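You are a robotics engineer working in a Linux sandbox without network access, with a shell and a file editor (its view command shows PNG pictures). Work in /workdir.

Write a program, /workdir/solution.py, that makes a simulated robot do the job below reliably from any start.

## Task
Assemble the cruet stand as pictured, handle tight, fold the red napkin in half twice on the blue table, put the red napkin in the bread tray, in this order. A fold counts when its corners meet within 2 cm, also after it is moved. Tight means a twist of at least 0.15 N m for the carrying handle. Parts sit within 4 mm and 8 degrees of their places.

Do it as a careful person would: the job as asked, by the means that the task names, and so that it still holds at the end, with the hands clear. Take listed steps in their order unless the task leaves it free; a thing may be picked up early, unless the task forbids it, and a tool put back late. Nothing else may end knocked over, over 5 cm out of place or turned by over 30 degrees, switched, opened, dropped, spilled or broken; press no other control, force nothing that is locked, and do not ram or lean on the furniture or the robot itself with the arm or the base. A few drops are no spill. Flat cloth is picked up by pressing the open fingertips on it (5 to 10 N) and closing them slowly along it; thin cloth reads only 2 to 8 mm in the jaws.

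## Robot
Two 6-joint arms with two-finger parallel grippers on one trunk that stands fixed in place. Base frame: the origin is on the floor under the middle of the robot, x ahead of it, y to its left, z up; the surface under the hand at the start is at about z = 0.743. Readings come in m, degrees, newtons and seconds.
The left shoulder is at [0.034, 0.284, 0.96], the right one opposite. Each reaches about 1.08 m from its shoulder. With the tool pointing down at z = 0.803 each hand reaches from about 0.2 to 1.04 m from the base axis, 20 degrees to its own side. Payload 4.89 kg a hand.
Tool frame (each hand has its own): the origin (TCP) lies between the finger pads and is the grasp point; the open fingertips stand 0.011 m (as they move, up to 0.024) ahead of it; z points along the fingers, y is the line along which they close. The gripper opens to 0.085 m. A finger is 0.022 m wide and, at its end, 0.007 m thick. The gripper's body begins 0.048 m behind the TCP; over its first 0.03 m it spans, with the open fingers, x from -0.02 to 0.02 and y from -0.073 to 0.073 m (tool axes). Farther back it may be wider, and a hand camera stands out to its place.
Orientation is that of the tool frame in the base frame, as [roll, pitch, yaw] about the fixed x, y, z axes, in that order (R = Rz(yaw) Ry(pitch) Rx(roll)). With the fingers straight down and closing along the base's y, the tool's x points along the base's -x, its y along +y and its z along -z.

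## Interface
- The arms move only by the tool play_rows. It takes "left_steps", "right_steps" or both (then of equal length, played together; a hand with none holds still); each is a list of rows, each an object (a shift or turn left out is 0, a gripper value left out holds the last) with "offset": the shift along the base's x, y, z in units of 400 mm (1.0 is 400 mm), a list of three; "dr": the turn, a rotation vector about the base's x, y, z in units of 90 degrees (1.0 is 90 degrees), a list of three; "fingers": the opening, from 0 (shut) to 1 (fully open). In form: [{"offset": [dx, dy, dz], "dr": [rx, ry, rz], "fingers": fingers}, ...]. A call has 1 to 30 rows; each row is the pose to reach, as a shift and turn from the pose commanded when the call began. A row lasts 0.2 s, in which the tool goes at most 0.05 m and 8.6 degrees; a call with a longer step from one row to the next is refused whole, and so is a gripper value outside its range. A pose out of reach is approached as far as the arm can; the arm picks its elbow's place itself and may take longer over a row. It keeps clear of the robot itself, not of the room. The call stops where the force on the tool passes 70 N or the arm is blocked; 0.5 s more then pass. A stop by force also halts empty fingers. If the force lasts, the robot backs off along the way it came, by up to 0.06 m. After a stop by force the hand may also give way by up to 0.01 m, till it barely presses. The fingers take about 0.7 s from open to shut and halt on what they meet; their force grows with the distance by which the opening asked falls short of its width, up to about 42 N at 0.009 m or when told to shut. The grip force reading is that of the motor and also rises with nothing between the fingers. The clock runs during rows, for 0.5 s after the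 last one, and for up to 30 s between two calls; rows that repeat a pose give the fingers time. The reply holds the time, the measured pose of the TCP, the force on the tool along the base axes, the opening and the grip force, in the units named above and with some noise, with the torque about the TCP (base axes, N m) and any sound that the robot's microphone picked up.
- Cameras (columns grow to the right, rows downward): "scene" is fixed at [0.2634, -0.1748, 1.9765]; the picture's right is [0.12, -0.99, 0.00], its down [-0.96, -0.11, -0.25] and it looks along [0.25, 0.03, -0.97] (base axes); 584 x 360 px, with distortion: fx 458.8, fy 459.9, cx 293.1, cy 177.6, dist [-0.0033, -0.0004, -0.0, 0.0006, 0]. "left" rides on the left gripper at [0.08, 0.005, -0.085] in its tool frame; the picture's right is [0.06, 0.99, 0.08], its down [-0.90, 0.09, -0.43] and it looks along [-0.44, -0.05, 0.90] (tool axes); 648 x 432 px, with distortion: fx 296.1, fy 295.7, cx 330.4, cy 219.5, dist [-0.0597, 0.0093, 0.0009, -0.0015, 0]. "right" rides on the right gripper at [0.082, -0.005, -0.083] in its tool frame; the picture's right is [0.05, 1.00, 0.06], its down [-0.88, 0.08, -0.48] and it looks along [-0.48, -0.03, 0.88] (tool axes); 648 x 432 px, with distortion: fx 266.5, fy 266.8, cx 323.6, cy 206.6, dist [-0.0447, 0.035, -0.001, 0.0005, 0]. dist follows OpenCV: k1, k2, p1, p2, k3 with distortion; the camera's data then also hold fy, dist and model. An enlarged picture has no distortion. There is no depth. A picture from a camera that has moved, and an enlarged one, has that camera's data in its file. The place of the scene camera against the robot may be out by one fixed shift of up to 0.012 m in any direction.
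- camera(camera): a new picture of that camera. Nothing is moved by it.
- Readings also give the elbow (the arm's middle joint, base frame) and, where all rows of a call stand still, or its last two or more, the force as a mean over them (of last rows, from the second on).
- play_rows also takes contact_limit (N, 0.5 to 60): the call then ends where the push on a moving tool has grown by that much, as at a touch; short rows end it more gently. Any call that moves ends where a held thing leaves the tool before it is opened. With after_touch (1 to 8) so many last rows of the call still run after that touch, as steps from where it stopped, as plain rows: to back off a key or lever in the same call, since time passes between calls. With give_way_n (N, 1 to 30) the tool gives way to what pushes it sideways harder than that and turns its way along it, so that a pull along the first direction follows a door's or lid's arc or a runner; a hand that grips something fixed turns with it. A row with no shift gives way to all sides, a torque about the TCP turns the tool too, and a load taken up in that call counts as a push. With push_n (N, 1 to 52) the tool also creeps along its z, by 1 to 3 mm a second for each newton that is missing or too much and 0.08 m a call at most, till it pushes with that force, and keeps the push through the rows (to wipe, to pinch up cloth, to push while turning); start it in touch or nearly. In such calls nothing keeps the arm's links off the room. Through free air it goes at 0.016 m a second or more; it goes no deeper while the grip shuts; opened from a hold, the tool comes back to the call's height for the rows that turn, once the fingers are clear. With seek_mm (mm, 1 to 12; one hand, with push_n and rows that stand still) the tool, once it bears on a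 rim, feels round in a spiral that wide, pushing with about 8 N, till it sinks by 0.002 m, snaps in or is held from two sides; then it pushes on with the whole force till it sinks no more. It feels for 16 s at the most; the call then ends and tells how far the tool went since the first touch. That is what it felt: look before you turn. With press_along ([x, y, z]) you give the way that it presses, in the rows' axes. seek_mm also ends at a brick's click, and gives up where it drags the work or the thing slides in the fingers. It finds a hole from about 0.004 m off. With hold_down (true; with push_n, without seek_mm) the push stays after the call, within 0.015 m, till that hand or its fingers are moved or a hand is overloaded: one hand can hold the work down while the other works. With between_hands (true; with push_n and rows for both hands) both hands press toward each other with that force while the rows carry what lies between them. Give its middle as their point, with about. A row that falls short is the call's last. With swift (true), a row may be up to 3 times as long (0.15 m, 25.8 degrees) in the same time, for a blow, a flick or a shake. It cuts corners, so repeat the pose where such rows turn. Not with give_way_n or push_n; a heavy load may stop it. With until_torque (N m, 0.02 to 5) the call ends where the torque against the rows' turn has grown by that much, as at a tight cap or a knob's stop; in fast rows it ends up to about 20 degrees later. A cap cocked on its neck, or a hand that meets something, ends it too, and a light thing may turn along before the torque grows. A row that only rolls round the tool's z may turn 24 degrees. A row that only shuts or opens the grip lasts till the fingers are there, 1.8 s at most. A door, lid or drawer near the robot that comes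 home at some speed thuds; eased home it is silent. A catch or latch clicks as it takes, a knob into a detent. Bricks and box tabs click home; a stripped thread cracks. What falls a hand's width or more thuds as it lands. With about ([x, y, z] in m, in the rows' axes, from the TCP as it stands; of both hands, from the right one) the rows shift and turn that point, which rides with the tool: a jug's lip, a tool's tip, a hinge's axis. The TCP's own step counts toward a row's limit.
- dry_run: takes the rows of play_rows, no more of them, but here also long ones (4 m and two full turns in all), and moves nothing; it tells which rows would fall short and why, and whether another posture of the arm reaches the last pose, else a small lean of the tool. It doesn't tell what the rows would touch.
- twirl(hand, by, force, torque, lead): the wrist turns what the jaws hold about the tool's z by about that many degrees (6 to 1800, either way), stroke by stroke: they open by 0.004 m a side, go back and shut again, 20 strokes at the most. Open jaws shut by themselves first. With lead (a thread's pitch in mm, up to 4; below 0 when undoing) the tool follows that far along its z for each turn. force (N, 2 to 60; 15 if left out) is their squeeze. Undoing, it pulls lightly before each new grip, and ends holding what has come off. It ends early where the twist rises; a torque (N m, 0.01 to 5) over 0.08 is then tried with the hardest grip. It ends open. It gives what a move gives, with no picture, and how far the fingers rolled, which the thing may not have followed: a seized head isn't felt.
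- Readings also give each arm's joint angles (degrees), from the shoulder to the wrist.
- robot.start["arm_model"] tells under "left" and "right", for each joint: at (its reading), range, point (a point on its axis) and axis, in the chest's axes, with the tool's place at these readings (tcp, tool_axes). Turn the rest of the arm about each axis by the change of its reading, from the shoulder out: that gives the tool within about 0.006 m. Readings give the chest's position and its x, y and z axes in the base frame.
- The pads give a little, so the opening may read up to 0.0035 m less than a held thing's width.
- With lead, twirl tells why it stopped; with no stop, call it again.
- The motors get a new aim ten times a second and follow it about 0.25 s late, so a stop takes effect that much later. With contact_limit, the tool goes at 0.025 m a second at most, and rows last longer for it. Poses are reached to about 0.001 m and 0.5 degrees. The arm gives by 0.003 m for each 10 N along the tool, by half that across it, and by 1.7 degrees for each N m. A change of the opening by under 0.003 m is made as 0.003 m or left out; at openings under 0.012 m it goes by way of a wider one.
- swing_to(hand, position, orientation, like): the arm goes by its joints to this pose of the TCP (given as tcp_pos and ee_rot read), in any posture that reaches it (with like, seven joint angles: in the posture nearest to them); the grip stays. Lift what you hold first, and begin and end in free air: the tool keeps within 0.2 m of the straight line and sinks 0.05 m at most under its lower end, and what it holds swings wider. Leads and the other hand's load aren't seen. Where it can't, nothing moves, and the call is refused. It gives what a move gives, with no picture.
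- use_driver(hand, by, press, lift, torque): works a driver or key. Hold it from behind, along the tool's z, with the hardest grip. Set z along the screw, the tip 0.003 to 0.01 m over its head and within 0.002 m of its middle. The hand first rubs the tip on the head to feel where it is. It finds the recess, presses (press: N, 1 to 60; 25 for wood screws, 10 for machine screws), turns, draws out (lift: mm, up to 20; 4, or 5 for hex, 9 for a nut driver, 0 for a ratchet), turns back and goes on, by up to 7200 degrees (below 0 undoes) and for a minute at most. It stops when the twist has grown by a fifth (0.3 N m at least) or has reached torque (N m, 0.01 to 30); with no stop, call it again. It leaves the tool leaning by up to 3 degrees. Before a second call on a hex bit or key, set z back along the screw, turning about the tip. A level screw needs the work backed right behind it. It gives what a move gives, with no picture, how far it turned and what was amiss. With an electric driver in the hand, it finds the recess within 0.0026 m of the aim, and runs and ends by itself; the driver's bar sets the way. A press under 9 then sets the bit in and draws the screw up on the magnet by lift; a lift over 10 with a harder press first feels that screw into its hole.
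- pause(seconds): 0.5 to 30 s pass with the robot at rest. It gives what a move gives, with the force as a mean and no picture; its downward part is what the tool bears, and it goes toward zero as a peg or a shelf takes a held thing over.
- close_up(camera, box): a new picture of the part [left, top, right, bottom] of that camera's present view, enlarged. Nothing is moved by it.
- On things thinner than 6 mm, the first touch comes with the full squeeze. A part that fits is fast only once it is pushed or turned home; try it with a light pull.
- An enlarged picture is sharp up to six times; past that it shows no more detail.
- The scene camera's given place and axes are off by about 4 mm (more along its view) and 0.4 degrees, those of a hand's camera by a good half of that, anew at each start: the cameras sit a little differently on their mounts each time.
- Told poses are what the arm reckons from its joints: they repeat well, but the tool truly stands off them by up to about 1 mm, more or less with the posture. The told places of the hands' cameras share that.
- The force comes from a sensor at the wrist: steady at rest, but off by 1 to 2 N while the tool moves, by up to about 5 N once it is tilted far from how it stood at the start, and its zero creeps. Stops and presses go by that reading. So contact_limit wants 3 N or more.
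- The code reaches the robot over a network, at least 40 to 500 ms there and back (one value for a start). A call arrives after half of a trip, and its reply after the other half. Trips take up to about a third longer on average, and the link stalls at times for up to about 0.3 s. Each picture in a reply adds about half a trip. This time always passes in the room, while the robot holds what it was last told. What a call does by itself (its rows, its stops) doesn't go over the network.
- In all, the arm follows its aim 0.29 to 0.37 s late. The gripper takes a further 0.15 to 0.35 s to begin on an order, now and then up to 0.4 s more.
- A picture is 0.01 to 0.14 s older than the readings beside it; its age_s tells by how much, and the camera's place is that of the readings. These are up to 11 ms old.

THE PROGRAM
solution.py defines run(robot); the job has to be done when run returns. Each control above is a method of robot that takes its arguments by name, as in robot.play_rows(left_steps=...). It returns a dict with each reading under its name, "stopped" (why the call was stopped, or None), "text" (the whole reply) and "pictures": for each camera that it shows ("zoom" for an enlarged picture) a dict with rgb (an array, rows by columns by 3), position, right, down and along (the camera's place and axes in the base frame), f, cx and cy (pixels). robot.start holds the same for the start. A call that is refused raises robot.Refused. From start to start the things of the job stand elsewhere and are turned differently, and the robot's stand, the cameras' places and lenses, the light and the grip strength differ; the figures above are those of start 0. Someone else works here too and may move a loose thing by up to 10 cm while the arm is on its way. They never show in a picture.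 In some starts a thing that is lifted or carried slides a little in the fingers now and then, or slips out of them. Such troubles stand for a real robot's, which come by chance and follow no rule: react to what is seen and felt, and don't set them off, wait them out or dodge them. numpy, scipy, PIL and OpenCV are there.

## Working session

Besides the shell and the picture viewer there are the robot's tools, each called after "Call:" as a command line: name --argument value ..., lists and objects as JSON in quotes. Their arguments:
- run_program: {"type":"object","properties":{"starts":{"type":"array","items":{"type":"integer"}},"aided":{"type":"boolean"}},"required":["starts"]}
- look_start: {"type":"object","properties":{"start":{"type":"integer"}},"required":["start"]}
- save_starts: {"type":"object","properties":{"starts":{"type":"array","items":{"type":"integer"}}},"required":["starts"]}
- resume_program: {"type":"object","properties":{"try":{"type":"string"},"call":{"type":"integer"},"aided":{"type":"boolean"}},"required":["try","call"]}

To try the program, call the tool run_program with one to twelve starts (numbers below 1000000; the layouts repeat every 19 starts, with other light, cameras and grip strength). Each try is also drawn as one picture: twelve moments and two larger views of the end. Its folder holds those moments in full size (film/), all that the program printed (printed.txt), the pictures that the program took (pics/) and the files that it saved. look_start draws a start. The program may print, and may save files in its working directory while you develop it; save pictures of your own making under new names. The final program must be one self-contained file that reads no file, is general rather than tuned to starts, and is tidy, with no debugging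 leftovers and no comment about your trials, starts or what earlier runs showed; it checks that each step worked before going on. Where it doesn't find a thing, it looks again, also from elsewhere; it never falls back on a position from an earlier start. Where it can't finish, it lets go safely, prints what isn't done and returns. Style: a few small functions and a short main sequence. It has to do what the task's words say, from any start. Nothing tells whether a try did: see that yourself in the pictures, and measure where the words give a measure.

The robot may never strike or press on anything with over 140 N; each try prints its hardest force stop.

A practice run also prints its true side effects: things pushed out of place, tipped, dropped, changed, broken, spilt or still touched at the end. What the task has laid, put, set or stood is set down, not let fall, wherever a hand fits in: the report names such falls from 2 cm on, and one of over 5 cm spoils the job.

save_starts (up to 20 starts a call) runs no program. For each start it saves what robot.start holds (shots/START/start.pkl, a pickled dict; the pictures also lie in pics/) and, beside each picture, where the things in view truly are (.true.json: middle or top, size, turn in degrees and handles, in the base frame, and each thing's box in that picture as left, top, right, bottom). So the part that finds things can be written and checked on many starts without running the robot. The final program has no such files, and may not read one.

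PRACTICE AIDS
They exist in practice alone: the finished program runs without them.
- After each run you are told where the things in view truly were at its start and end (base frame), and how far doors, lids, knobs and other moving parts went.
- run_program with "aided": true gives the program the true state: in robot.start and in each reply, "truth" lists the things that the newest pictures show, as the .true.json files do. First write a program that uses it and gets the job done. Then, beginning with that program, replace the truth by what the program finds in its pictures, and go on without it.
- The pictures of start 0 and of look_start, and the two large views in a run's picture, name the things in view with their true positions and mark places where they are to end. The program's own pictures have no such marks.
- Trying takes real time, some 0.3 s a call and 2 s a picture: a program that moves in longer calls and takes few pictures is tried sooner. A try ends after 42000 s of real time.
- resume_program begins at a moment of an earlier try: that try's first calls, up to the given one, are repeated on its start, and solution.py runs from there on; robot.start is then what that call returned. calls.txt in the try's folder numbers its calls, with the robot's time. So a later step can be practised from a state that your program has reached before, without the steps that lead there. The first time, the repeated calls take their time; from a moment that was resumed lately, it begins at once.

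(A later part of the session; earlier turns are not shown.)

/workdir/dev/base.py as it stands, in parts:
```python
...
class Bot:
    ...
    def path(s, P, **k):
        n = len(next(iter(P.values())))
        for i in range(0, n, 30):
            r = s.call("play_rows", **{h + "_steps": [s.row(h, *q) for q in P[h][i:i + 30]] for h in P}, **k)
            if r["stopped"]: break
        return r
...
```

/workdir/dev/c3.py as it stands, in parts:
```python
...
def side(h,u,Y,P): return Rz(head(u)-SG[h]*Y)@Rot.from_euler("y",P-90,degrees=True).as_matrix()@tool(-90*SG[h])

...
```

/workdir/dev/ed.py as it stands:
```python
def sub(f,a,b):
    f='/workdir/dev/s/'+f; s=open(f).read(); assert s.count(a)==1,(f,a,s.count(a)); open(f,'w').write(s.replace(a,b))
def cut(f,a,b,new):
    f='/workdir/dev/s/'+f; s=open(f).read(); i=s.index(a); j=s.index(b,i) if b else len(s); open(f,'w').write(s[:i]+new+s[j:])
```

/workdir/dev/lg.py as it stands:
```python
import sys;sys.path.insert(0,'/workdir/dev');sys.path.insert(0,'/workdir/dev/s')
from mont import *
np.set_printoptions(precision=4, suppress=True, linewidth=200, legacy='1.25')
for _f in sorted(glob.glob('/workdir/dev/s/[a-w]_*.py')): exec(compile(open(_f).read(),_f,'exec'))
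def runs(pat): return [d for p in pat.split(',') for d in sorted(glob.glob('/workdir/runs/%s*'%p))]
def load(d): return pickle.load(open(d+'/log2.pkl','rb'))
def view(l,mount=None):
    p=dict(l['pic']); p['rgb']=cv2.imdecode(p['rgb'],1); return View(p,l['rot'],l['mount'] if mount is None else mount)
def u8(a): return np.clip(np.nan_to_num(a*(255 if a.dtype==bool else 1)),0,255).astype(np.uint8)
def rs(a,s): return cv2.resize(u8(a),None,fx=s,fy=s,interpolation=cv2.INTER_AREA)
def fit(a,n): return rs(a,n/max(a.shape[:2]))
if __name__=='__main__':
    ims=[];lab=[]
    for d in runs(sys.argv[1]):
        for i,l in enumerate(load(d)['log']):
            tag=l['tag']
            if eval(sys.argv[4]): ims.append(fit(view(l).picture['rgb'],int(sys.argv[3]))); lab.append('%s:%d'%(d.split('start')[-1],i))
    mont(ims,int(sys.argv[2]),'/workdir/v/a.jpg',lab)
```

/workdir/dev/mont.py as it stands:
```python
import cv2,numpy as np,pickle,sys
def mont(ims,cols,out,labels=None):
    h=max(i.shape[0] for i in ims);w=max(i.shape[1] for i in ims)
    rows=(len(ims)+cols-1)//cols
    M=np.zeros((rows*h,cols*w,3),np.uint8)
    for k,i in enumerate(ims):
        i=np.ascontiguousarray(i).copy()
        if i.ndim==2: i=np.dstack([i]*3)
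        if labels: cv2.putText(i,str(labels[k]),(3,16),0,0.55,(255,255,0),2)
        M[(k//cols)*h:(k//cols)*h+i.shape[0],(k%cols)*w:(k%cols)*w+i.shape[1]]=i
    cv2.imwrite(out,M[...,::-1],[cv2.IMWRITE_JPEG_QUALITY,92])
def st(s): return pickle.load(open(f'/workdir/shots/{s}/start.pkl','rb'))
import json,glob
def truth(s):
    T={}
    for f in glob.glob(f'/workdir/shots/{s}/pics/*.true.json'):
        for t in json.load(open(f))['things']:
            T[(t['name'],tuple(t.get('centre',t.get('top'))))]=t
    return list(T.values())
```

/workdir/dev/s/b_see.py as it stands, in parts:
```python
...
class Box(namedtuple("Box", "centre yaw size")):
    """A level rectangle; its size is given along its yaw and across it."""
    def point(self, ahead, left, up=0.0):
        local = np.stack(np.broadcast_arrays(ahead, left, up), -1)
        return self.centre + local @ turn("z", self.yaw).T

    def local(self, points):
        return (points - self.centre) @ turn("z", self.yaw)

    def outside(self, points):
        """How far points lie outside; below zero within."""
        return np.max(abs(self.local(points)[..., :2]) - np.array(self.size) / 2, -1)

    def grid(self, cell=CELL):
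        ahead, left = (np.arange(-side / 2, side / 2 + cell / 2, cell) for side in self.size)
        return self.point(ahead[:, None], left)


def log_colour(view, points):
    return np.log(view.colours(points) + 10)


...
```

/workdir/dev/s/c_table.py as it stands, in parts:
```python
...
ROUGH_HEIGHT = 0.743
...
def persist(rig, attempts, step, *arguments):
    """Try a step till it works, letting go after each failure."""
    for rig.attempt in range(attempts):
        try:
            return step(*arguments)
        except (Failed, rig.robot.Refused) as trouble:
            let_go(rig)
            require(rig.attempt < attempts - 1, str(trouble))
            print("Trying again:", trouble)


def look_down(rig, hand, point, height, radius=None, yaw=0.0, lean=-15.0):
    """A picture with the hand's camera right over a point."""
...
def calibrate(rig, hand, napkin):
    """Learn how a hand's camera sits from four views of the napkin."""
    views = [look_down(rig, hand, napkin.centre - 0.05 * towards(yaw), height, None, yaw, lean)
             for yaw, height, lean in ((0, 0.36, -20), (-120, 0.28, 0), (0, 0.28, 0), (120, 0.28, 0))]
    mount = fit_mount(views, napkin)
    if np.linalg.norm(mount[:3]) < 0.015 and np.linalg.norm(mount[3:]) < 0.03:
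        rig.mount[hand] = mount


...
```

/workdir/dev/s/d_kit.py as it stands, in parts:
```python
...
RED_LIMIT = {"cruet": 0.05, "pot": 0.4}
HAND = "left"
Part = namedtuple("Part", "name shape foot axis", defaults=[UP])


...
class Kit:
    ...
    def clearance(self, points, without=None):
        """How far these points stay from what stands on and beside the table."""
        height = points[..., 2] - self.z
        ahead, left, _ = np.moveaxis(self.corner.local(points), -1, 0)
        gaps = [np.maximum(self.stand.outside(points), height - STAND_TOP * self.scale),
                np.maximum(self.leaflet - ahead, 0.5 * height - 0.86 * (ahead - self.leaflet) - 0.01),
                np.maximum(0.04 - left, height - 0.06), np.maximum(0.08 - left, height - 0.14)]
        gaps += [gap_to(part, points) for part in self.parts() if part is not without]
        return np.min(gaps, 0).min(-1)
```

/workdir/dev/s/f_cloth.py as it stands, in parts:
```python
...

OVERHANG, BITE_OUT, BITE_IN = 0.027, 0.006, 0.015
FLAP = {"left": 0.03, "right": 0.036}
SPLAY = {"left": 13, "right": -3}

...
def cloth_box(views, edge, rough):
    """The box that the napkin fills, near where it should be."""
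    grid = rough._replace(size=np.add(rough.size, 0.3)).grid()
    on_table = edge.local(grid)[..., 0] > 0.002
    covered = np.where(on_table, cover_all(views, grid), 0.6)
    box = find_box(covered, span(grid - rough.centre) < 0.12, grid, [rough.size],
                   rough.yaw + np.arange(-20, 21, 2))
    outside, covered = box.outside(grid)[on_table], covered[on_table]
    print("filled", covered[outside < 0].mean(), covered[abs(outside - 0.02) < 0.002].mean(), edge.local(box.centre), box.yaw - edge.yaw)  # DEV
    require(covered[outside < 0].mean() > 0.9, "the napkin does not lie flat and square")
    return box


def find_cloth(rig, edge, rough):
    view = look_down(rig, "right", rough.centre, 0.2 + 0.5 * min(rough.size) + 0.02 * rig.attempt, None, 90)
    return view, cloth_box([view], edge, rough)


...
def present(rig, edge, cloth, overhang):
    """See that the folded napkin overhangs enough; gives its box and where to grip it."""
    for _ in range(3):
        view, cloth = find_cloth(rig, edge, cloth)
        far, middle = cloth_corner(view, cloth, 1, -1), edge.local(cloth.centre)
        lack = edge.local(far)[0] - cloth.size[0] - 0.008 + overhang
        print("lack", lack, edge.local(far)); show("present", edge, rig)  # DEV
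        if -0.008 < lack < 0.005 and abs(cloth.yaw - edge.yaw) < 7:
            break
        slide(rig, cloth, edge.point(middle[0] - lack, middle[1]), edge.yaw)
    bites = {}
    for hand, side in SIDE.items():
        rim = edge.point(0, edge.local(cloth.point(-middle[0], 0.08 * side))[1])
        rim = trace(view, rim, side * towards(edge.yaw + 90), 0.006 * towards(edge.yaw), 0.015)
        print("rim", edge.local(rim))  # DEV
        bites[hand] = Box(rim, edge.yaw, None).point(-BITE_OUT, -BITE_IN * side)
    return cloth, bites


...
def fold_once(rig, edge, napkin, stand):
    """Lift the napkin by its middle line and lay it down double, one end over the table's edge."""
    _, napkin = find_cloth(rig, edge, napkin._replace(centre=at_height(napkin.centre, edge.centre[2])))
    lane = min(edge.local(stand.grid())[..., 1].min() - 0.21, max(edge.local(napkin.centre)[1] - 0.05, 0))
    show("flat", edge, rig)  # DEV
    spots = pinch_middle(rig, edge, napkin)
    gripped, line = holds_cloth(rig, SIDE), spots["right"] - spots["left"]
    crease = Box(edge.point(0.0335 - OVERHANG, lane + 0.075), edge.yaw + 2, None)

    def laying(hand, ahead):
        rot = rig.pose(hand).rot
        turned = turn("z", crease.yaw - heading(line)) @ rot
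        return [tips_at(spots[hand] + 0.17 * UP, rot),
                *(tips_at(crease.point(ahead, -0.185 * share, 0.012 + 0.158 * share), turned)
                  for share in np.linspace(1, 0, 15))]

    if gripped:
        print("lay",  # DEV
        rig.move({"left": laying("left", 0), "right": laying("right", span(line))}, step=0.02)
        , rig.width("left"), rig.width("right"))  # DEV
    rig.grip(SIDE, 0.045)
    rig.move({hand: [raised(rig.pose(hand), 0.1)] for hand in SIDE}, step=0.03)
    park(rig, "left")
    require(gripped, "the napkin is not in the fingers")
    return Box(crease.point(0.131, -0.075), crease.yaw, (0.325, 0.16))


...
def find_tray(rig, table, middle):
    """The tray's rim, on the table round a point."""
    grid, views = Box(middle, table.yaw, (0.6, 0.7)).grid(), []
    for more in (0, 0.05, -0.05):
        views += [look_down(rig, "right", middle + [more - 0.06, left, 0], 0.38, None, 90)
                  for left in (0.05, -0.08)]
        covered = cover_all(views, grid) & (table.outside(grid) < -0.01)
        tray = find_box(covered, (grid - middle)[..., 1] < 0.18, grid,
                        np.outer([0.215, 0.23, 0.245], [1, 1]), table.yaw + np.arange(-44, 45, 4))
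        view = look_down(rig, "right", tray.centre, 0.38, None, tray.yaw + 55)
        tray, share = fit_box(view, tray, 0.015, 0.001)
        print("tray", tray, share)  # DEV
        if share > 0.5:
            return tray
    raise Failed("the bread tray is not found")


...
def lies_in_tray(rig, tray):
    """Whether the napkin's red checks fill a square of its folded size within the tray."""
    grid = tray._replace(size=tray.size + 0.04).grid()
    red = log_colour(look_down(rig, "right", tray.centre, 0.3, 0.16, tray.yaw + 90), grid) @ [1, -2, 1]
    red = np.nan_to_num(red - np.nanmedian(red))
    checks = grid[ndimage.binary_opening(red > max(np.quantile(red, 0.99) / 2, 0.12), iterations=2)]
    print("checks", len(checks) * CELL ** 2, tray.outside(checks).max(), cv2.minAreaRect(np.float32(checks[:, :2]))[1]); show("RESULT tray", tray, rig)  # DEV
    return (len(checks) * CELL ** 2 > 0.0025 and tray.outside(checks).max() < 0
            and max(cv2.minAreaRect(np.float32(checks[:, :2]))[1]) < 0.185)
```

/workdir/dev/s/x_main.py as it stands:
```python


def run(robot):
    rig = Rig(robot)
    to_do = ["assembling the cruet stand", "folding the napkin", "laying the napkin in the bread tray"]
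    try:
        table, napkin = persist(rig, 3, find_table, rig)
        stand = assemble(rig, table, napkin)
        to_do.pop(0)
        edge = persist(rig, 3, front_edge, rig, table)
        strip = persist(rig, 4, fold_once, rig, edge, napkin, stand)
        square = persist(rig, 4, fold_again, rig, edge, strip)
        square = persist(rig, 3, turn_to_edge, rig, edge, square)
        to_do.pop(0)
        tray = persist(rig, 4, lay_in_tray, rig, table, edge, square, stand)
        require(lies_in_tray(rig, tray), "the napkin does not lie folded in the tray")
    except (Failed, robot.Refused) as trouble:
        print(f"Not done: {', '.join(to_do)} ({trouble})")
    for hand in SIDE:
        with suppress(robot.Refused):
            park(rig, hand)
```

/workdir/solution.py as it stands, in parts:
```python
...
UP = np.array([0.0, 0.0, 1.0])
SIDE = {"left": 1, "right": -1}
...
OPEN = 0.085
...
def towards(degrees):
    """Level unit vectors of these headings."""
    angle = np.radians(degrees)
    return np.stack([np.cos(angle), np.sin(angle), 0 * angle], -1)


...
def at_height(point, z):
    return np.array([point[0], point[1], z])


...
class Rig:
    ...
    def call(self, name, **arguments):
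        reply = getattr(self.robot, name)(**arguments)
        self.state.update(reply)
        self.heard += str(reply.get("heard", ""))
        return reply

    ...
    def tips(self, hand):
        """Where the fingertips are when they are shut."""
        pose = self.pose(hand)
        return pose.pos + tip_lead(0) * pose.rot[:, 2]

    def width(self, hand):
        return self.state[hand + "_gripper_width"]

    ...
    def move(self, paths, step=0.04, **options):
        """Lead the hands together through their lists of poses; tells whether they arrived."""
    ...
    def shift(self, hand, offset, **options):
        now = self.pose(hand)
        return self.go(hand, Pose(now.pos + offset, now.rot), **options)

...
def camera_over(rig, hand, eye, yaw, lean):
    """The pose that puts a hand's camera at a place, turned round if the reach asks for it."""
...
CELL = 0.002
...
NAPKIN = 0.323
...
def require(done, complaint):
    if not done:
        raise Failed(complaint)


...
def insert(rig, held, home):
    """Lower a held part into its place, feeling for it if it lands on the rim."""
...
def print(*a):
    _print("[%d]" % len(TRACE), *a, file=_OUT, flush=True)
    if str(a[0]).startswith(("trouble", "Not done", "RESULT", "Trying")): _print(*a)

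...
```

```bash
cd /workdir && for f in runs/04[2-9]*/out.txt runs/05[0-2]*/out.txt; do grep -H "filled" $f | tail -n +3; done | awk '{print $4, $3, $1}' | sort -rn | head -8; python dev/lg.py 049_start61,049_start65,049_start119,049_start68,049_start59,049_start63 3 600 "i==4"
```

```text
0.12174940898345153 0.9827729693741678 runs/043_start18/out.txt:[51]
0.12125 0.9990626464614903 runs/043_start18/out.txt:[63]
0.11943793911007025 0.9839822572695909 runs/051_start18/out.txt:[51]
0.11764705882352941 0.9911678115799804 runs/052_start18/out.txt:[52]
0.1148491879350348 0.9876463982031125 runs/049_start68/out.txt:[242]
0.11229314420803782 0.9839420916881604 runs/046_start18/out.txt:[51]
0.11188811188811189 0.9827769161701085 runs/042_start38/out.txt:[237]
0.10632911392405063 0.9993597951344431 runs/052_start18/out.txt:[65]
```

View /workdir/v/a.jpg

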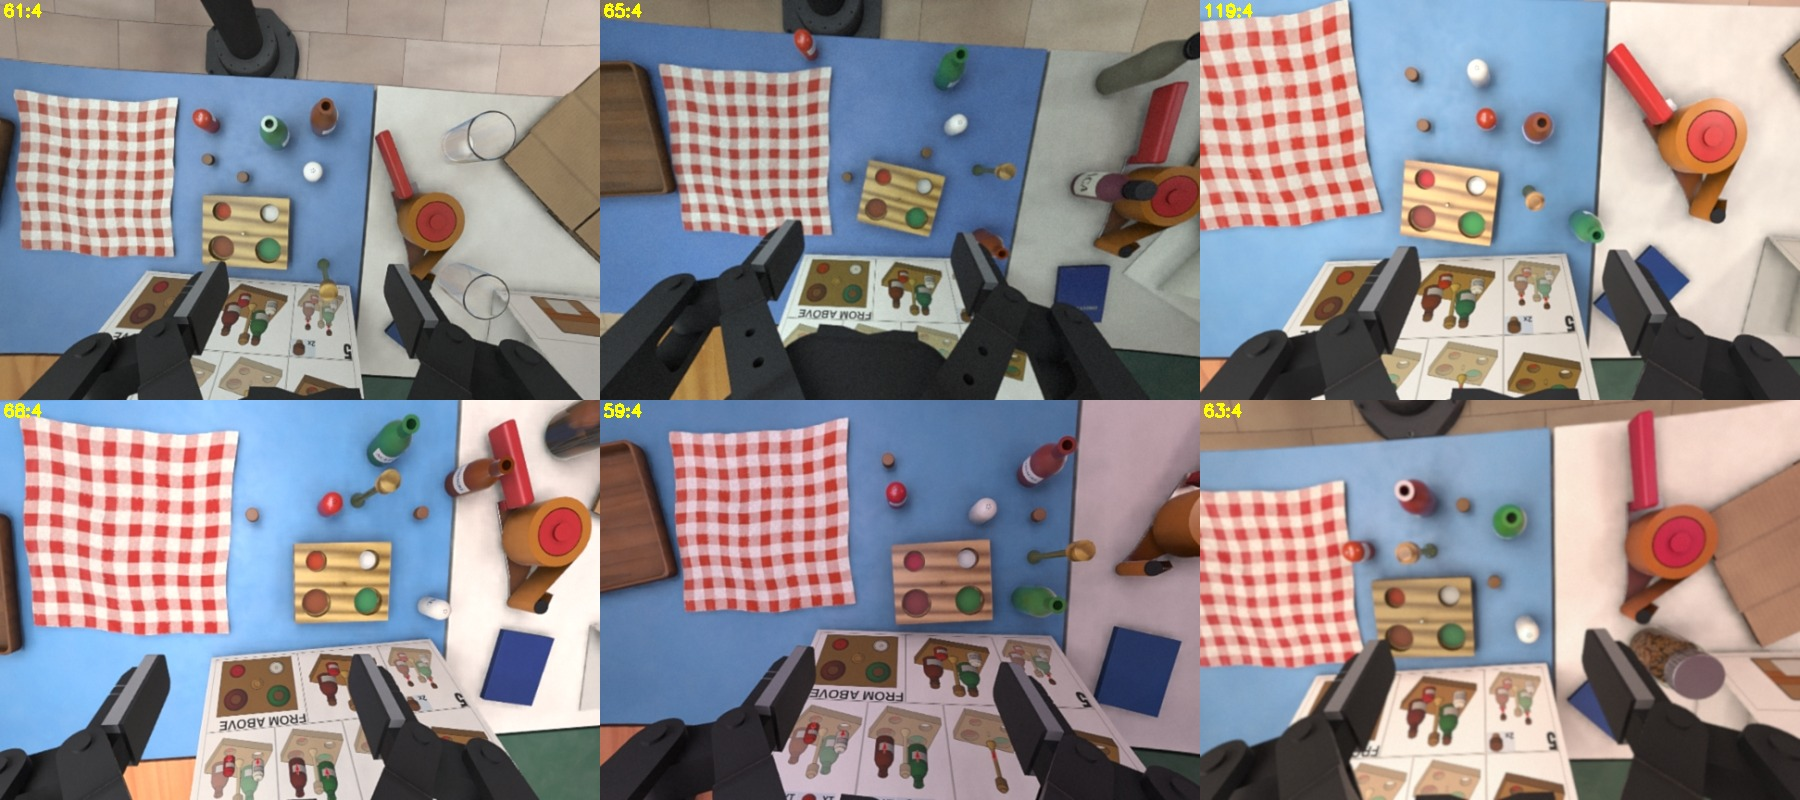

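```bash
cd /workdir && python - <<'EOF'
import sys; sys.path.insert(0,'dev')
from ed import *
sub('f_cloth.py','''"the napkin does not lie flat and square")
    return box''','''"the napkin does not lie flat and square")
    if min(box.size) < 0.6 * NAPKIN:
        require(covered[abs(outside - 0.02) < CELL].mean() < 0.22, "the napkin's edges do not meet")
    return box''')
sub('f_cloth.py','''        print("lay",  # DEV
''','')
sub('f_cloth.py','''        , rig.width("left"), rig.width("right"))  # DEV
''','')
sub('f_cloth.py','< 0.185)','< 0.195)')
EOF
cat > dev/final.sh <<'EOF'
cd /workdir; cat dev/s/[a-w]_*.py dev/s/x_main.py | grep -v "# DEV" > solution.py; python dev/lint.py solution.py; awk 'length > 100 {print FILENAME": "FNR": "$0}' solution.py
EOF
sh dev/final.sh
```

```text
undefined hand in top
undefined side in top
unused: [] lines 1237
solution.py: 337:     """Find a level outline near a point; gives its place, its yaw and the share of it that shows."""
solution.py: 417:             rig.shift(hand, (ROUGH_HEIGHT - 0.01 - rig.tips(hand)[2]) * UP, contact_limit=4, step=0.01)
solution.py: 467:              for yaw, height, lean in ((0, 0.36, -20), (-120, 0.28, 0), (0, 0.28, 0), (120, 0.28, 0))]
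solution.py: 477:         rig.move({hand: [camera_over(rig, hand, np.array([x, y * side, ROUGH_HEIGHT + 0.45]), 0, -18)
solution.py: 593:         bare &= (self.stand.outside(grid) > 0.004) & (left > self.corner.local(self.napkin.centre)[1])
solution.py: 688:                 np.maximum(self.leaflet - ahead, 0.5 * height - 0.86 * (ahead - self.leaflet) - 0.01),
solution.py: 881:         reply = rig.call("play_rows", **{HAND + "_steps": rows or [{}]}, push_n=18, until_torque=0.22)
solution.py: 1001:     view = look_down(rig, "right", rough.centre, 0.2 + 0.5 * min(rough.size) + 0.02 * rig.attempt, None, 90)
solution.py: 1123:     _, napkin = find_cloth(rig, edge, napkin._replace(centre=at_height(napkin.centre, edge.centre[2])))
solution.py: 1124:     lane = min(edge.local(stand.grid())[..., 1].min() - 0.21, max(edge.local(napkin.centre)[1] - 0.05, 0))
solution.py: 1201:     bite = {"right": Box(present(rig, edge, square, OVERHANG + 0.006)[1]["right"], edge.yaw, None).point(-0.007, 0.015)}
solution.py: 1212:     red = log_colour(look_down(rig, "right", tray.centre, 0.3, 0.16, tray.yaw + 90), grid) @ [1, -2, 1]
solution.py: 1221:     to_do = ["assembling the cruet stand", "folding the napkin", "laying the napkin in the bread tray"]
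```

```bash
cd /workdir && python - <<'EOF'
import sys; sys.path.insert(0,'dev')
from ed import *
sub('b_see.py','"""Find a level outline near a point; gives its place, its yaw and the share of it that shows."""','"""Find a level outline near a point; gives its place, its yaw and the share that shows."""')
sub('c_table.py','''            rig.shift(hand, (ROUGH_HEIGHT - 0.01 - rig.tips(hand)[2]) * UP, contact_limit=4, step=0.01)
''','''            height = rig.tips(hand)[2] - ROUGH_HEIGHT
            rig.shift(hand, -(height + 0.01) * UP, contact_limit=4, step=0.01)
''')
sub('c_table.py','except (Failed, rig.robot.Refused) as trouble:','except (Failed, rig.robot.Refused, ValueError, cv2.error) as trouble:')
sub('c_table.py','''    views = [look_down(rig, hand, napkin.centre - 0.05 * towards(yaw), height, None, yaw, lean)
             for yaw, height, lean in ((0, 0.36, -20), (-120, 0.28, 0), (0, 0.28, 0), (120, 0.28, 0))]
''','''    stations = (0, 0.36, -20), (-120, 0.28, 0), (0, 0.28, 0), (120, 0.28, 0)
    views = [look_down(rig, hand, napkin.centre - 0.05 * towards(yaw), height, yaw=yaw, lean=lean)
             for yaw, height, lean in stations]
''')
sub('c_table.py','''        rig.move({hand: [camera_over(rig, hand, np.array([x, y * side, ROUGH_HEIGHT + 0.45]), 0, -18)
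                         ._replace(width=OPEN)] for hand, side in SIDE.items()})
''','''        eyes = {hand: np.array([x, y * side, ROUGH_HEIGHT + 0.45]) for hand, side in SIDE.items()}
        rig.move({hand: [camera_over(rig, hand, eyes[hand], 0, -18)._replace(width=OPEN)]
                  for hand in SIDE})
''')
sub('d_kit.py','''        bare &= (self.stand.outside(grid) > 0.004) & (left > self.corner.local(self.napkin.centre)[1])
''','''        bare &= self.stand.outside(grid) > 0.004
        bare &= left > self.corner.local(self.napkin.centre)[1]
''')
sub('d_kit.py','''        gaps = [np.maximum(self.stand''','''        past = ahead - self.leaflet
        gaps = [np.maximum(self.stand''')
sub('d_kit.py','np.maximum(self.leaflet - ahead, 0.5 * height - 0.86 * (ahead - self.leaflet) - 0.01),','np.maximum(-past, 0.5 * height - 0.86 * past - 0.01),')
sub('e_fit.py','''        reply = rig.call("play_rows", **{HAND + "_steps": rows or [{}]}, push_n=18, until_torque=0.22)
''','''        reply = rig.call("play_rows", **{HAND + "_steps": rows or [{}]},
                         push_n=18, until_torque=TIGHT)
''')
sub('d_kit.py','''HAND = "left"
''','''HAND = "left"
TIGHT = 0.22
''')
sub('f_cloth.py','''    view = look_down(rig, "right", rough.centre, 0.2 + 0.5 * min(rough.size) + 0.02 * rig.attempt, None, 90)
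''','''    height = 0.2 + 0.5 * min(rough.size) + 0.02 * rig.attempt
    view = look_down(rig, "right", rough.centre, height, yaw=90)
''')
sub('f_cloth.py','''    _, napkin = find_cloth(rig, edge, napkin._replace(centre=at_height(napkin.centre, edge.centre[2])))
    lane = min(edge.local(stand.grid())[..., 1].min() - 0.21, max(edge.local(napkin.centre)[1] - 0.05, 0))
''','''    rough = napkin._replace(centre=at_height(napkin.centre, edge.centre[2]))
    _, napkin = find_cloth(rig, edge, rough)
    clear_of_stand = edge.local(stand.grid())[..., 1].min() - 0.21
    lane = min(clear_of_stand, max(edge.local(napkin.centre)[1] - 0.05, 0))
''')
sub('f_cloth.py','''    bite = {"right": Box(present(rig, edge, square, OVERHANG + 0.006)[1]["right"], edge.yaw, None).point(-0.007, 0.015)}
''','''    _, bites = present(rig, edge, square, OVERHANG + 0.006)
    bite = {"right": Box(bites["right"], edge.yaw, None).point(-0.007, 0.015)}
''')
sub('f_cloth.py','''    red = log_colour(look_down(rig, "right", tray.centre, 0.3, 0.16, tray.yaw + 90), grid) @ [1, -2, 1]
''','''    view = look_down(rig, "right", tray.centre, 0.3, 0.16, tray.yaw + 90)
    red = log_colour(view, grid) @ [1, -2, 1]
''')
sub('f_cloth.py','- 0.008 + overhang\n','- 0.008 + overhang + 0.004 * rig.attempt\n')
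sub('f_cloth.py','[more - 0.06, left, 0], 0.38, None, 90)','[more - 0.06, left, 0], 0.38, yaw=90)')
sub('f_cloth.py','tray.centre, 0.38, None, tray.yaw + 55)','tray.centre, 0.38, yaw=tray.yaw + 55)')
sub('f_cloth.py','''OVERHANG, BITE_OUT, BITE_IN = 0.027, 0.006, 0.015
FLAP = {"left": 0.03, "right": 0.036}
SPLAY =''','''# How far the cloth stands out over the table's edge, and where the lower fingertip comes up
# under it: outside that edge, and inside the cloth's side.
OVERHANG, BITE_OUT, BITE_IN = 0.027, 0.006, 0.015
# How far beyond the fingertips the cloth's held end comes to lie.
FLAP = {"left": 0.03, "right": 0.036}
# The sideways lean, in degrees, that keeps the two wrists apart.
SPLAY =''')
sub('x_main.py','''    to_do = ["assembling the cruet stand", "folding the napkin", "laying the napkin in the bread tray"]
''','''    to_do = ["assembling the cruet stand", "folding the napkin", "laying it in the bread tray"]
''')
sub('x_main.py','''def run(robot):''','''# ---------------------------------------------------------------- the job

def run(robot):''')
EOF
sh dev/final.sh; sed -n 975,1260p solution.py
```

```text
undefined hand in top
undefined side in top
unused: [] lines 1255

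# How far the cloth stands out over the table's edge, and where the lower fingertip comes up
# under it: outside that edge, and inside the cloth's side.
OVERHANG, BITE_OUT, BITE_IN = 0.027, 0.006, 0.015
# How far beyond the fingertips the cloth's held end comes to lie.
FLAP = {"left": 0.03, "right": 0.036}
# The sideways lean, in degrees, that keeps the two wrists apart.
SPLAY = {"left": 13, "right": -3}


def front_edge(rig, table):
    """A frame on the table's front edge straight ahead of the robot, measured from above."""
    edge = Box(table.point(-table.size[0] / 2, 0), table.yaw, None)
    edge = edge._replace(centre=edge.point(0, -edge.centre[1]))
    view = look_down(rig, "right", edge.point(0, -0.05 * rig.attempt), 0.3)
    left = np.linspace(-0.25, 0.25, 50)
    offset, strength = scan(cover, view, edge.point(0, left), towards(edge.yaw + 0 * left), 0.03)
    x, agrees = robust_solve(np.c_[1 + 0 * left, -left], offset, 0.001)
    require(np.mean(agrees & (strength > 0.3)) > 0.5, "the table's edge is not found")
    return Box(edge.point(x[0], 0), edge.yaw + np.degrees(x[1]), None)


def cloth_box(views, edge, rough):
    """The box that the napkin fills, near where it should be."""
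    grid = rough._replace(size=np.add(rough.size, 0.3)).grid()
    on_table = edge.local(grid)[..., 0] > 0.002
    covered = np.where(on_table, cover_all(views, grid), 0.6)
    box = find_box(covered, span(grid - rough.centre) < 0.12, grid, [rough.size],
                   rough.yaw + np.arange(-20, 21, 2))
    outside, covered = box.outside(grid)[on_table], covered[on_table]
    require(covered[outside < 0].mean() > 0.9, "the napkin does not lie flat and square")
    if min(box.size) < 0.6 * NAPKIN:
        require(covered[abs(outside - 0.02) < CELL].mean() < 0.22, "the napkin's edges do not meet")
    return box


def find_cloth(rig, edge, rough):
    height = 0.2 + 0.5 * min(rough.size) + 0.02 * rig.attempt
    view = look_down(rig, "right", rough.centre, height, yaw=90)
    return view, cloth_box([view], edge, rough)


def trace(view, point, outward, aside, reach):
    """Move a point outward or inward, in line with the cloth's edge a little to its side."""
    points = point + aside + np.linspace(0, 0.012, 7)[:, None] * level(aside)
    offset, strength = scan(cover, view, points, outward + 0 * points, reach)
    return point + np.median(offset) * outward * (np.median(strength) > 0.25)


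def cloth_corner(view, box, ahead, left, reach=0.015):
    """The cloth's corner near that corner of a box."""
    corner = box.point(*np.multiply(box.size, [ahead, left]) / 2)
    normals = ahead * towards(box.yaw), left * towards(box.yaw + 90)
    for inset, (outward, other) in product((reach + 0.005, 0.008), (normals[::-1], normals)):
        corner = trace(view, corner, outward, -inset * other, inset)
    return corner


def holds_cloth(rig, hands):
    return all(rig.width(hand) > 0.0008 for hand in hands)


def slanted(hand, yaw, lean):
    """The fingers slant toward yaw, one behind the other, with the wrist and camera outward."""
    return tool(yaw, lean) @ turn("x", SPLAY[hand]) @ turn("z", 90 * SIDE[hand])


def scoop(rig, bites, yaw, lean):
    """Bring one finger of each hand up under cloth that overhangs the table, and grip it."""
    def lower_tips(*stations, **options):
        paths = {}
        for hand, bite in bites.items():
            rot = slanted(hand, yaw, lean)
            paths[hand] = [tips_at(bite + ahead * towards(yaw) + up * UP
                                   + SIDE[hand] * width / 2 * rot[:, 1], rot, width)
                           for ahead, up, width in stations]
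        require(rig.move(paths, **options), "the table's edge cannot be reached")

    deepest = 0.018 - OPEN * np.sin(np.radians(lean))
    lower_tips((-0.034, 0.16, OPEN), (-0.034, 0.02, OPEN))
    lower_tips((-0.034, deepest + 0.005, OPEN), (-0.01, deepest, OPEN), contact_limit=8)
    lower_tips((0, 0.003, OPEN), *np.linspace((0, 0.007, 0.075), (0.01, 0.019, 0.015), 7),
               (0.01, 0.019, 0), step=0.008)
    rig.grip(bites, 0)
    require(holds_cloth(rig, bites), "the napkin is not in the fingers")


def slanted_path(hand, spot, yaw, stations, width=None):
    """Poses of the slanted fingertips, each so far ahead of and over a spot and at its lean."""
    return [tips_at(spot + ahead * towards(yaw) + up * UP, slanted(hand, yaw, lean), width)
            for ahead, up, lean in stations]


def lead(rig, spots, yaw, stations, step=0.012):
    """Lead the held napkin through these stations."""
    rig.move({hand: slanted_path(hand, spots[hand], yaw, stations) for hand in spots}, step)
    require(holds_cloth(rig, spots), "the napkin slipped out of the fingers")


def slip_out(rig, spots, yaw, station, ahead):
    """Open the fingers a little and draw them off, so that the flap between them falls flat."""
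    stations = np.add(station, [(0, 0, 0)] * 4 + [(ahead, 0.011, 0), (1.3 * ahead, 0.07, 0)])
    rig.move({hand: slanted_path(hand, spots[hand], yaw, stations, 0.022) for hand in spots}, 0.01)


def slide(rig, cloth, end, yaw):
    """Press on the napkin with the open fingertips and move and turn it as a whole."""
    start, degrees = cloth.centre, yaw - cloth.yaw
    rig.go("right", *(tips_at(start + up * UP, tool(cloth.yaw + 45), OPEN) for up in (0.08, 0.009)))
    rig.call("play_rows", right_steps=[{}] * 14, push_n=5)
    shares = np.r_[np.linspace(0, 1, 4 + int(max(span(end - start) / 0.012, abs(degrees) / 6))), 1]
    rig.call("play_rows", push_n=5, right_steps=[
        {"offset": (share * (end - start) / 0.4).tolist(), "dr": [0, 0, share * degrees / 90]}
        for share in shares])
    rig.shift("right", 0.06 * UP, step=0.02)


def present(rig, edge, cloth, overhang):
    """See that the folded napkin overhangs enough; gives its box and where to grip it."""
    for _ in range(3):
        view, cloth = find_cloth(rig, edge, cloth)
        far, middle = cloth_corner(view, cloth, 1, -1), edge.local(cloth.centre)
        lack = edge.local(far)[0] - cloth.size[0] - 0.008 + overhang + 0.004 * rig.attempt
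        if -0.008 < lack < 0.005 and abs(cloth.yaw - edge.yaw) < 7:
            break
        slide(rig, cloth, edge.point(middle[0] - lack, middle[1]), edge.yaw)
    bites = {}
    for hand, side in SIDE.items():
        rim = edge.point(0, edge.local(cloth.point(-middle[0], 0.08 * side))[1])
        rim = trace(view, rim, side * towards(edge.yaw + 90), 0.006 * towards(edge.yaw), 0.015)
        bites[hand] = Box(rim, edge.yaw, None).point(-BITE_OUT, -BITE_IN * side)
    return cloth, bites


# ---------------------------------------------------------------- folding

def pinch_middle(rig, edge, napkin):
    """Pinch up the napkin at both ends of its middle line, the left hand at the near end."""
    spots = {hand: napkin.point(-0.14 * side, 0) for hand, side in SIDE.items()}
    rots = {hand: max((tool(napkin.yaw, lean) for lean in range(0, 45, 3)), key=lambda rot: all(
        within_reach(hand, tips_at(spots[hand] + [0.01, 0, up], rot), 0.01) for up in (0, 0.17)))
        for hand in SIDE}

    def over(hand, up, aside=0):
        return tips_at(spots[hand] + [0, aside * SIDE[hand], up], rots[hand], 0.04)

    rig.move({hand: [over(hand, 0.22, 0.12), over(hand, 0.14)] for hand in SIDE})
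    views = [rig.look(hand) for hand in SIDE]
    require(span(cloth_box(views, edge, napkin).centre - napkin.centre) < 0.012, "the napkin moved")
    for hand, view, inset in zip(SIDE, views, (0.0335, -0.0135)):
        corners = [cloth_corner(view, napkin, -SIDE[hand], left) for left in (1, -1)]
        spots[hand] = napkin._replace(centre=np.mean(corners, 0)).point(inset, -0.0025)
    require(rig.move({hand: [over(hand, 0.05), over(hand, 0.01)] for hand in SIDE}),
            "the way to the napkin is blocked")
    rig.grip(SIDE, *[0.04] * 7, 0.03, 0.02, 0, 0, push_n=7)
    return spots


def fold_once(rig, edge, napkin, stand):
    """Lift the napkin by its middle line and lay it down double, one end over the table's edge."""
    rough = napkin._replace(centre=at_height(napkin.centre, edge.centre[2]))
    _, napkin = find_cloth(rig, edge, rough)
    clear_of_stand = edge.local(stand.grid())[..., 1].min() - 0.21
    lane = min(clear_of_stand, max(edge.local(napkin.centre)[1] - 0.05, 0))
    spots = pinch_middle(rig, edge, napkin)
    gripped, line = holds_cloth(rig, SIDE), spots["right"] - spots["left"]
    crease = Box(edge.point(0.0335 - OVERHANG, lane + 0.075), edge.yaw + 2, None)

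    def laying(hand, ahead):
        rot = rig.pose(hand).rot
        turned = turn("z", crease.yaw - heading(line)) @ rot
        return [tips_at(spots[hand] + 0.17 * UP, rot),
                *(tips_at(crease.point(ahead, -0.185 * share, 0.012 + 0.158 * share), turned)
                  for share in np.linspace(1, 0, 15))]

    if gripped:
        rig.move({"left": laying("left", 0), "right": laying("right", span(line))}, step=0.02)
    rig.grip(SIDE, 0.045)
    rig.move({hand: [raised(rig.pose(hand), 0.1)] for hand in SIDE}, step=0.03)
    park(rig, "left")
    require(gripped, "the napkin is not in the fingers")
    return Box(crease.point(0.131, -0.075), crease.yaw, (0.325, 0.16))


def fold_again(rig, edge, strip):
    """Take the strip's near corners over the table's edge and lay them on its far corners."""
    strip, bites = present(rig, edge, strip, OVERHANG)
    scoop(rig, bites, edge.yaw, 32)
    lead(rig, bites, edge.yaw, [(0.028, 0.035, 30), (0.08, 0.09, 15), (0.145, 0.12, 0)], 0.02)
    far = Box(cloth_corner(rig.look("right"), strip, 1, -1, 0.02), strip.yaw, None)
    spots = {hand: far.point(-FLAP[hand], BITE_IN) + bites[hand] - bites["right"] for hand in SIDE}
    lead(rig, spots, edge.yaw, [(-0.1, 0.105, 0), (-0.035, 0.055, 0), (0, 0.014, 0)])
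    slip_out(rig, spots, edge.yaw, (0, 0.014, 0), 0.03)
    park(rig, "left")
    return Box(far.point(-0.08, 0.08), edge.yaw, (0.16, 0.16))


# ---------------------------------------------------------------- the bread tray

def turn_to_edge(rig, edge, square):
    """Turn the folded napkin so that its four corners stand out over the table's edge."""
    view, square = find_cloth(rig, edge, square)
    corner = square.local(cloth_corner(view, square, 1, -1))
    lane = edge.local(square.centre)[1]
    goal = edge.point(-corner[1] - OVERHANG - 0.007, np.clip(0.03, lane, lane + 0.08))
    slide(rig, square, goal, edge.yaw - 90)
    return Box(goal, edge.yaw, square.size)


def find_tray(rig, table, middle):
    """The tray's rim, on the table round a point."""
    grid, views = Box(middle, table.yaw, (0.6, 0.7)).grid(), []
    for more in (0, 0.05, -0.05):
        views += [look_down(rig, "right", middle + [more - 0.06, left, 0], 0.38, yaw=90)
                  for left in (0.05, -0.08)]
        covered = cover_all(views, grid) & (table.outside(grid) < -0.01)
        tray = find_box(covered, (grid - middle)[..., 1] < 0.18, grid,
                        np.outer([0.215, 0.23, 0.245], [1, 1]), table.yaw + np.arange(-44, 45, 4))
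        view = look_down(rig, "right", tray.centre, 0.38, yaw=tray.yaw + 55)
        tray, share = fit_box(view, tray, 0.015, 0.001)
        if share > 0.5:
            return tray
    raise Failed("the bread tray is not found")


def draw_down(rig, tray):
    """Lower the hanging napkin along a diagonal of the tray, so that it spreads out flat."""
    for slant, yaw in product((1, 0.7, 0.4, 0), (tray.yaw - 128, tray.yaw - 38)):
        goal = tray.centre + 0.063 * towards(yaw + 167) - 0.016 * UP
        stations = np.multiply([(0.25, 0.26, -25), (0.25, 0.22, -25), (0.16, 0.13, -22),
                                (0.11, 0.08, -10), (0.06, 0.04, 35), (0, 0.016, 40)], (1, 1, slant))
        if all(within_reach("right", pose) for pose in slanted_path("right", goal, yaw, stations)):
            break
    lead(rig, {"right": goal}, yaw, stations[:1], 0.02)
    lead(rig, {"right": goal}, yaw, stations[1:])
    slip_out(rig, {"right": goal}, yaw, stations[-1], -0.026)


def lay_in_tray(rig, table, edge, square, stand):
    """Carry the folded napkin by its four corners and draw it down flat into the tray."""
    _, bites = present(rig, edge, square, OVERHANG + 0.006)
    bite = {"right": Box(bites["right"], edge.yaw, None).point(-0.007, 0.015)}
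    scoop(rig, bite, edge.yaw + 55, 40)
    lead(rig, bite, edge.yaw + 55, [(0.02, 0.03, 40), (0.08, 0.12, 30), (0.12, 0.28, 10)], 0.02)
    tray = find_tray(rig, table, edge.point(0.26, edge.local(stand.centre)[1] - 0.6, 0.02))
    draw_down(rig, tray)
    return tray


def lies_in_tray(rig, tray):
    """Whether the napkin's red checks fill a square of its folded size within the tray."""
    grid = tray._replace(size=tray.size + 0.04).grid()
    view = look_down(rig, "right", tray.centre, 0.3, 0.16, tray.yaw + 90)
    red = log_colour(view, grid) @ [1, -2, 1]
    red = np.nan_to_num(red - np.nanmedian(red))
    checks = grid[ndimage.binary_opening(red > max(np.quantile(red, 0.99) / 2, 0.12), iterations=2)]
    return (len(checks) * CELL ** 2 > 0.0025 and tray.outside(checks).max() < 0
            and max(cv2.minAreaRect(np.float32(checks[:, :2]))[1]) < 0.195)


# ---------------------------------------------------------------- the job

def run(robot):
    rig = Rig(robot)
    to_do = ["assembling the cruet stand", "folding the napkin", "laying it in the bread tray"]
    try:
        table, napkin = persist(rig, 3, find_table, rig)
        stand = assemble(rig, table, napkin)
        to_do.pop(0)
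        edge = persist(rig, 3, front_edge, rig, table)
        strip = persist(rig, 4, fold_once, rig, edge, napkin, stand)
        square = persist(rig, 4, fold_again, rig, edge, strip)
        square = persist(rig, 3, turn_to_edge, rig, edge, square)
        to_do.pop(0)
        tray = persist(rig, 4, lay_in_tray, rig, table, edge, square, stand)
        require(lies_in_tray(rig, tray), "the napkin does not lie folded in the tray")
    except (Failed, robot.Refused) as trouble:
        print(f"Not done: {', '.join(to_do)} ({trouble})")
    for hand in SIDE:
        with suppress(robot.Refused):
            park(rig, hand)
```

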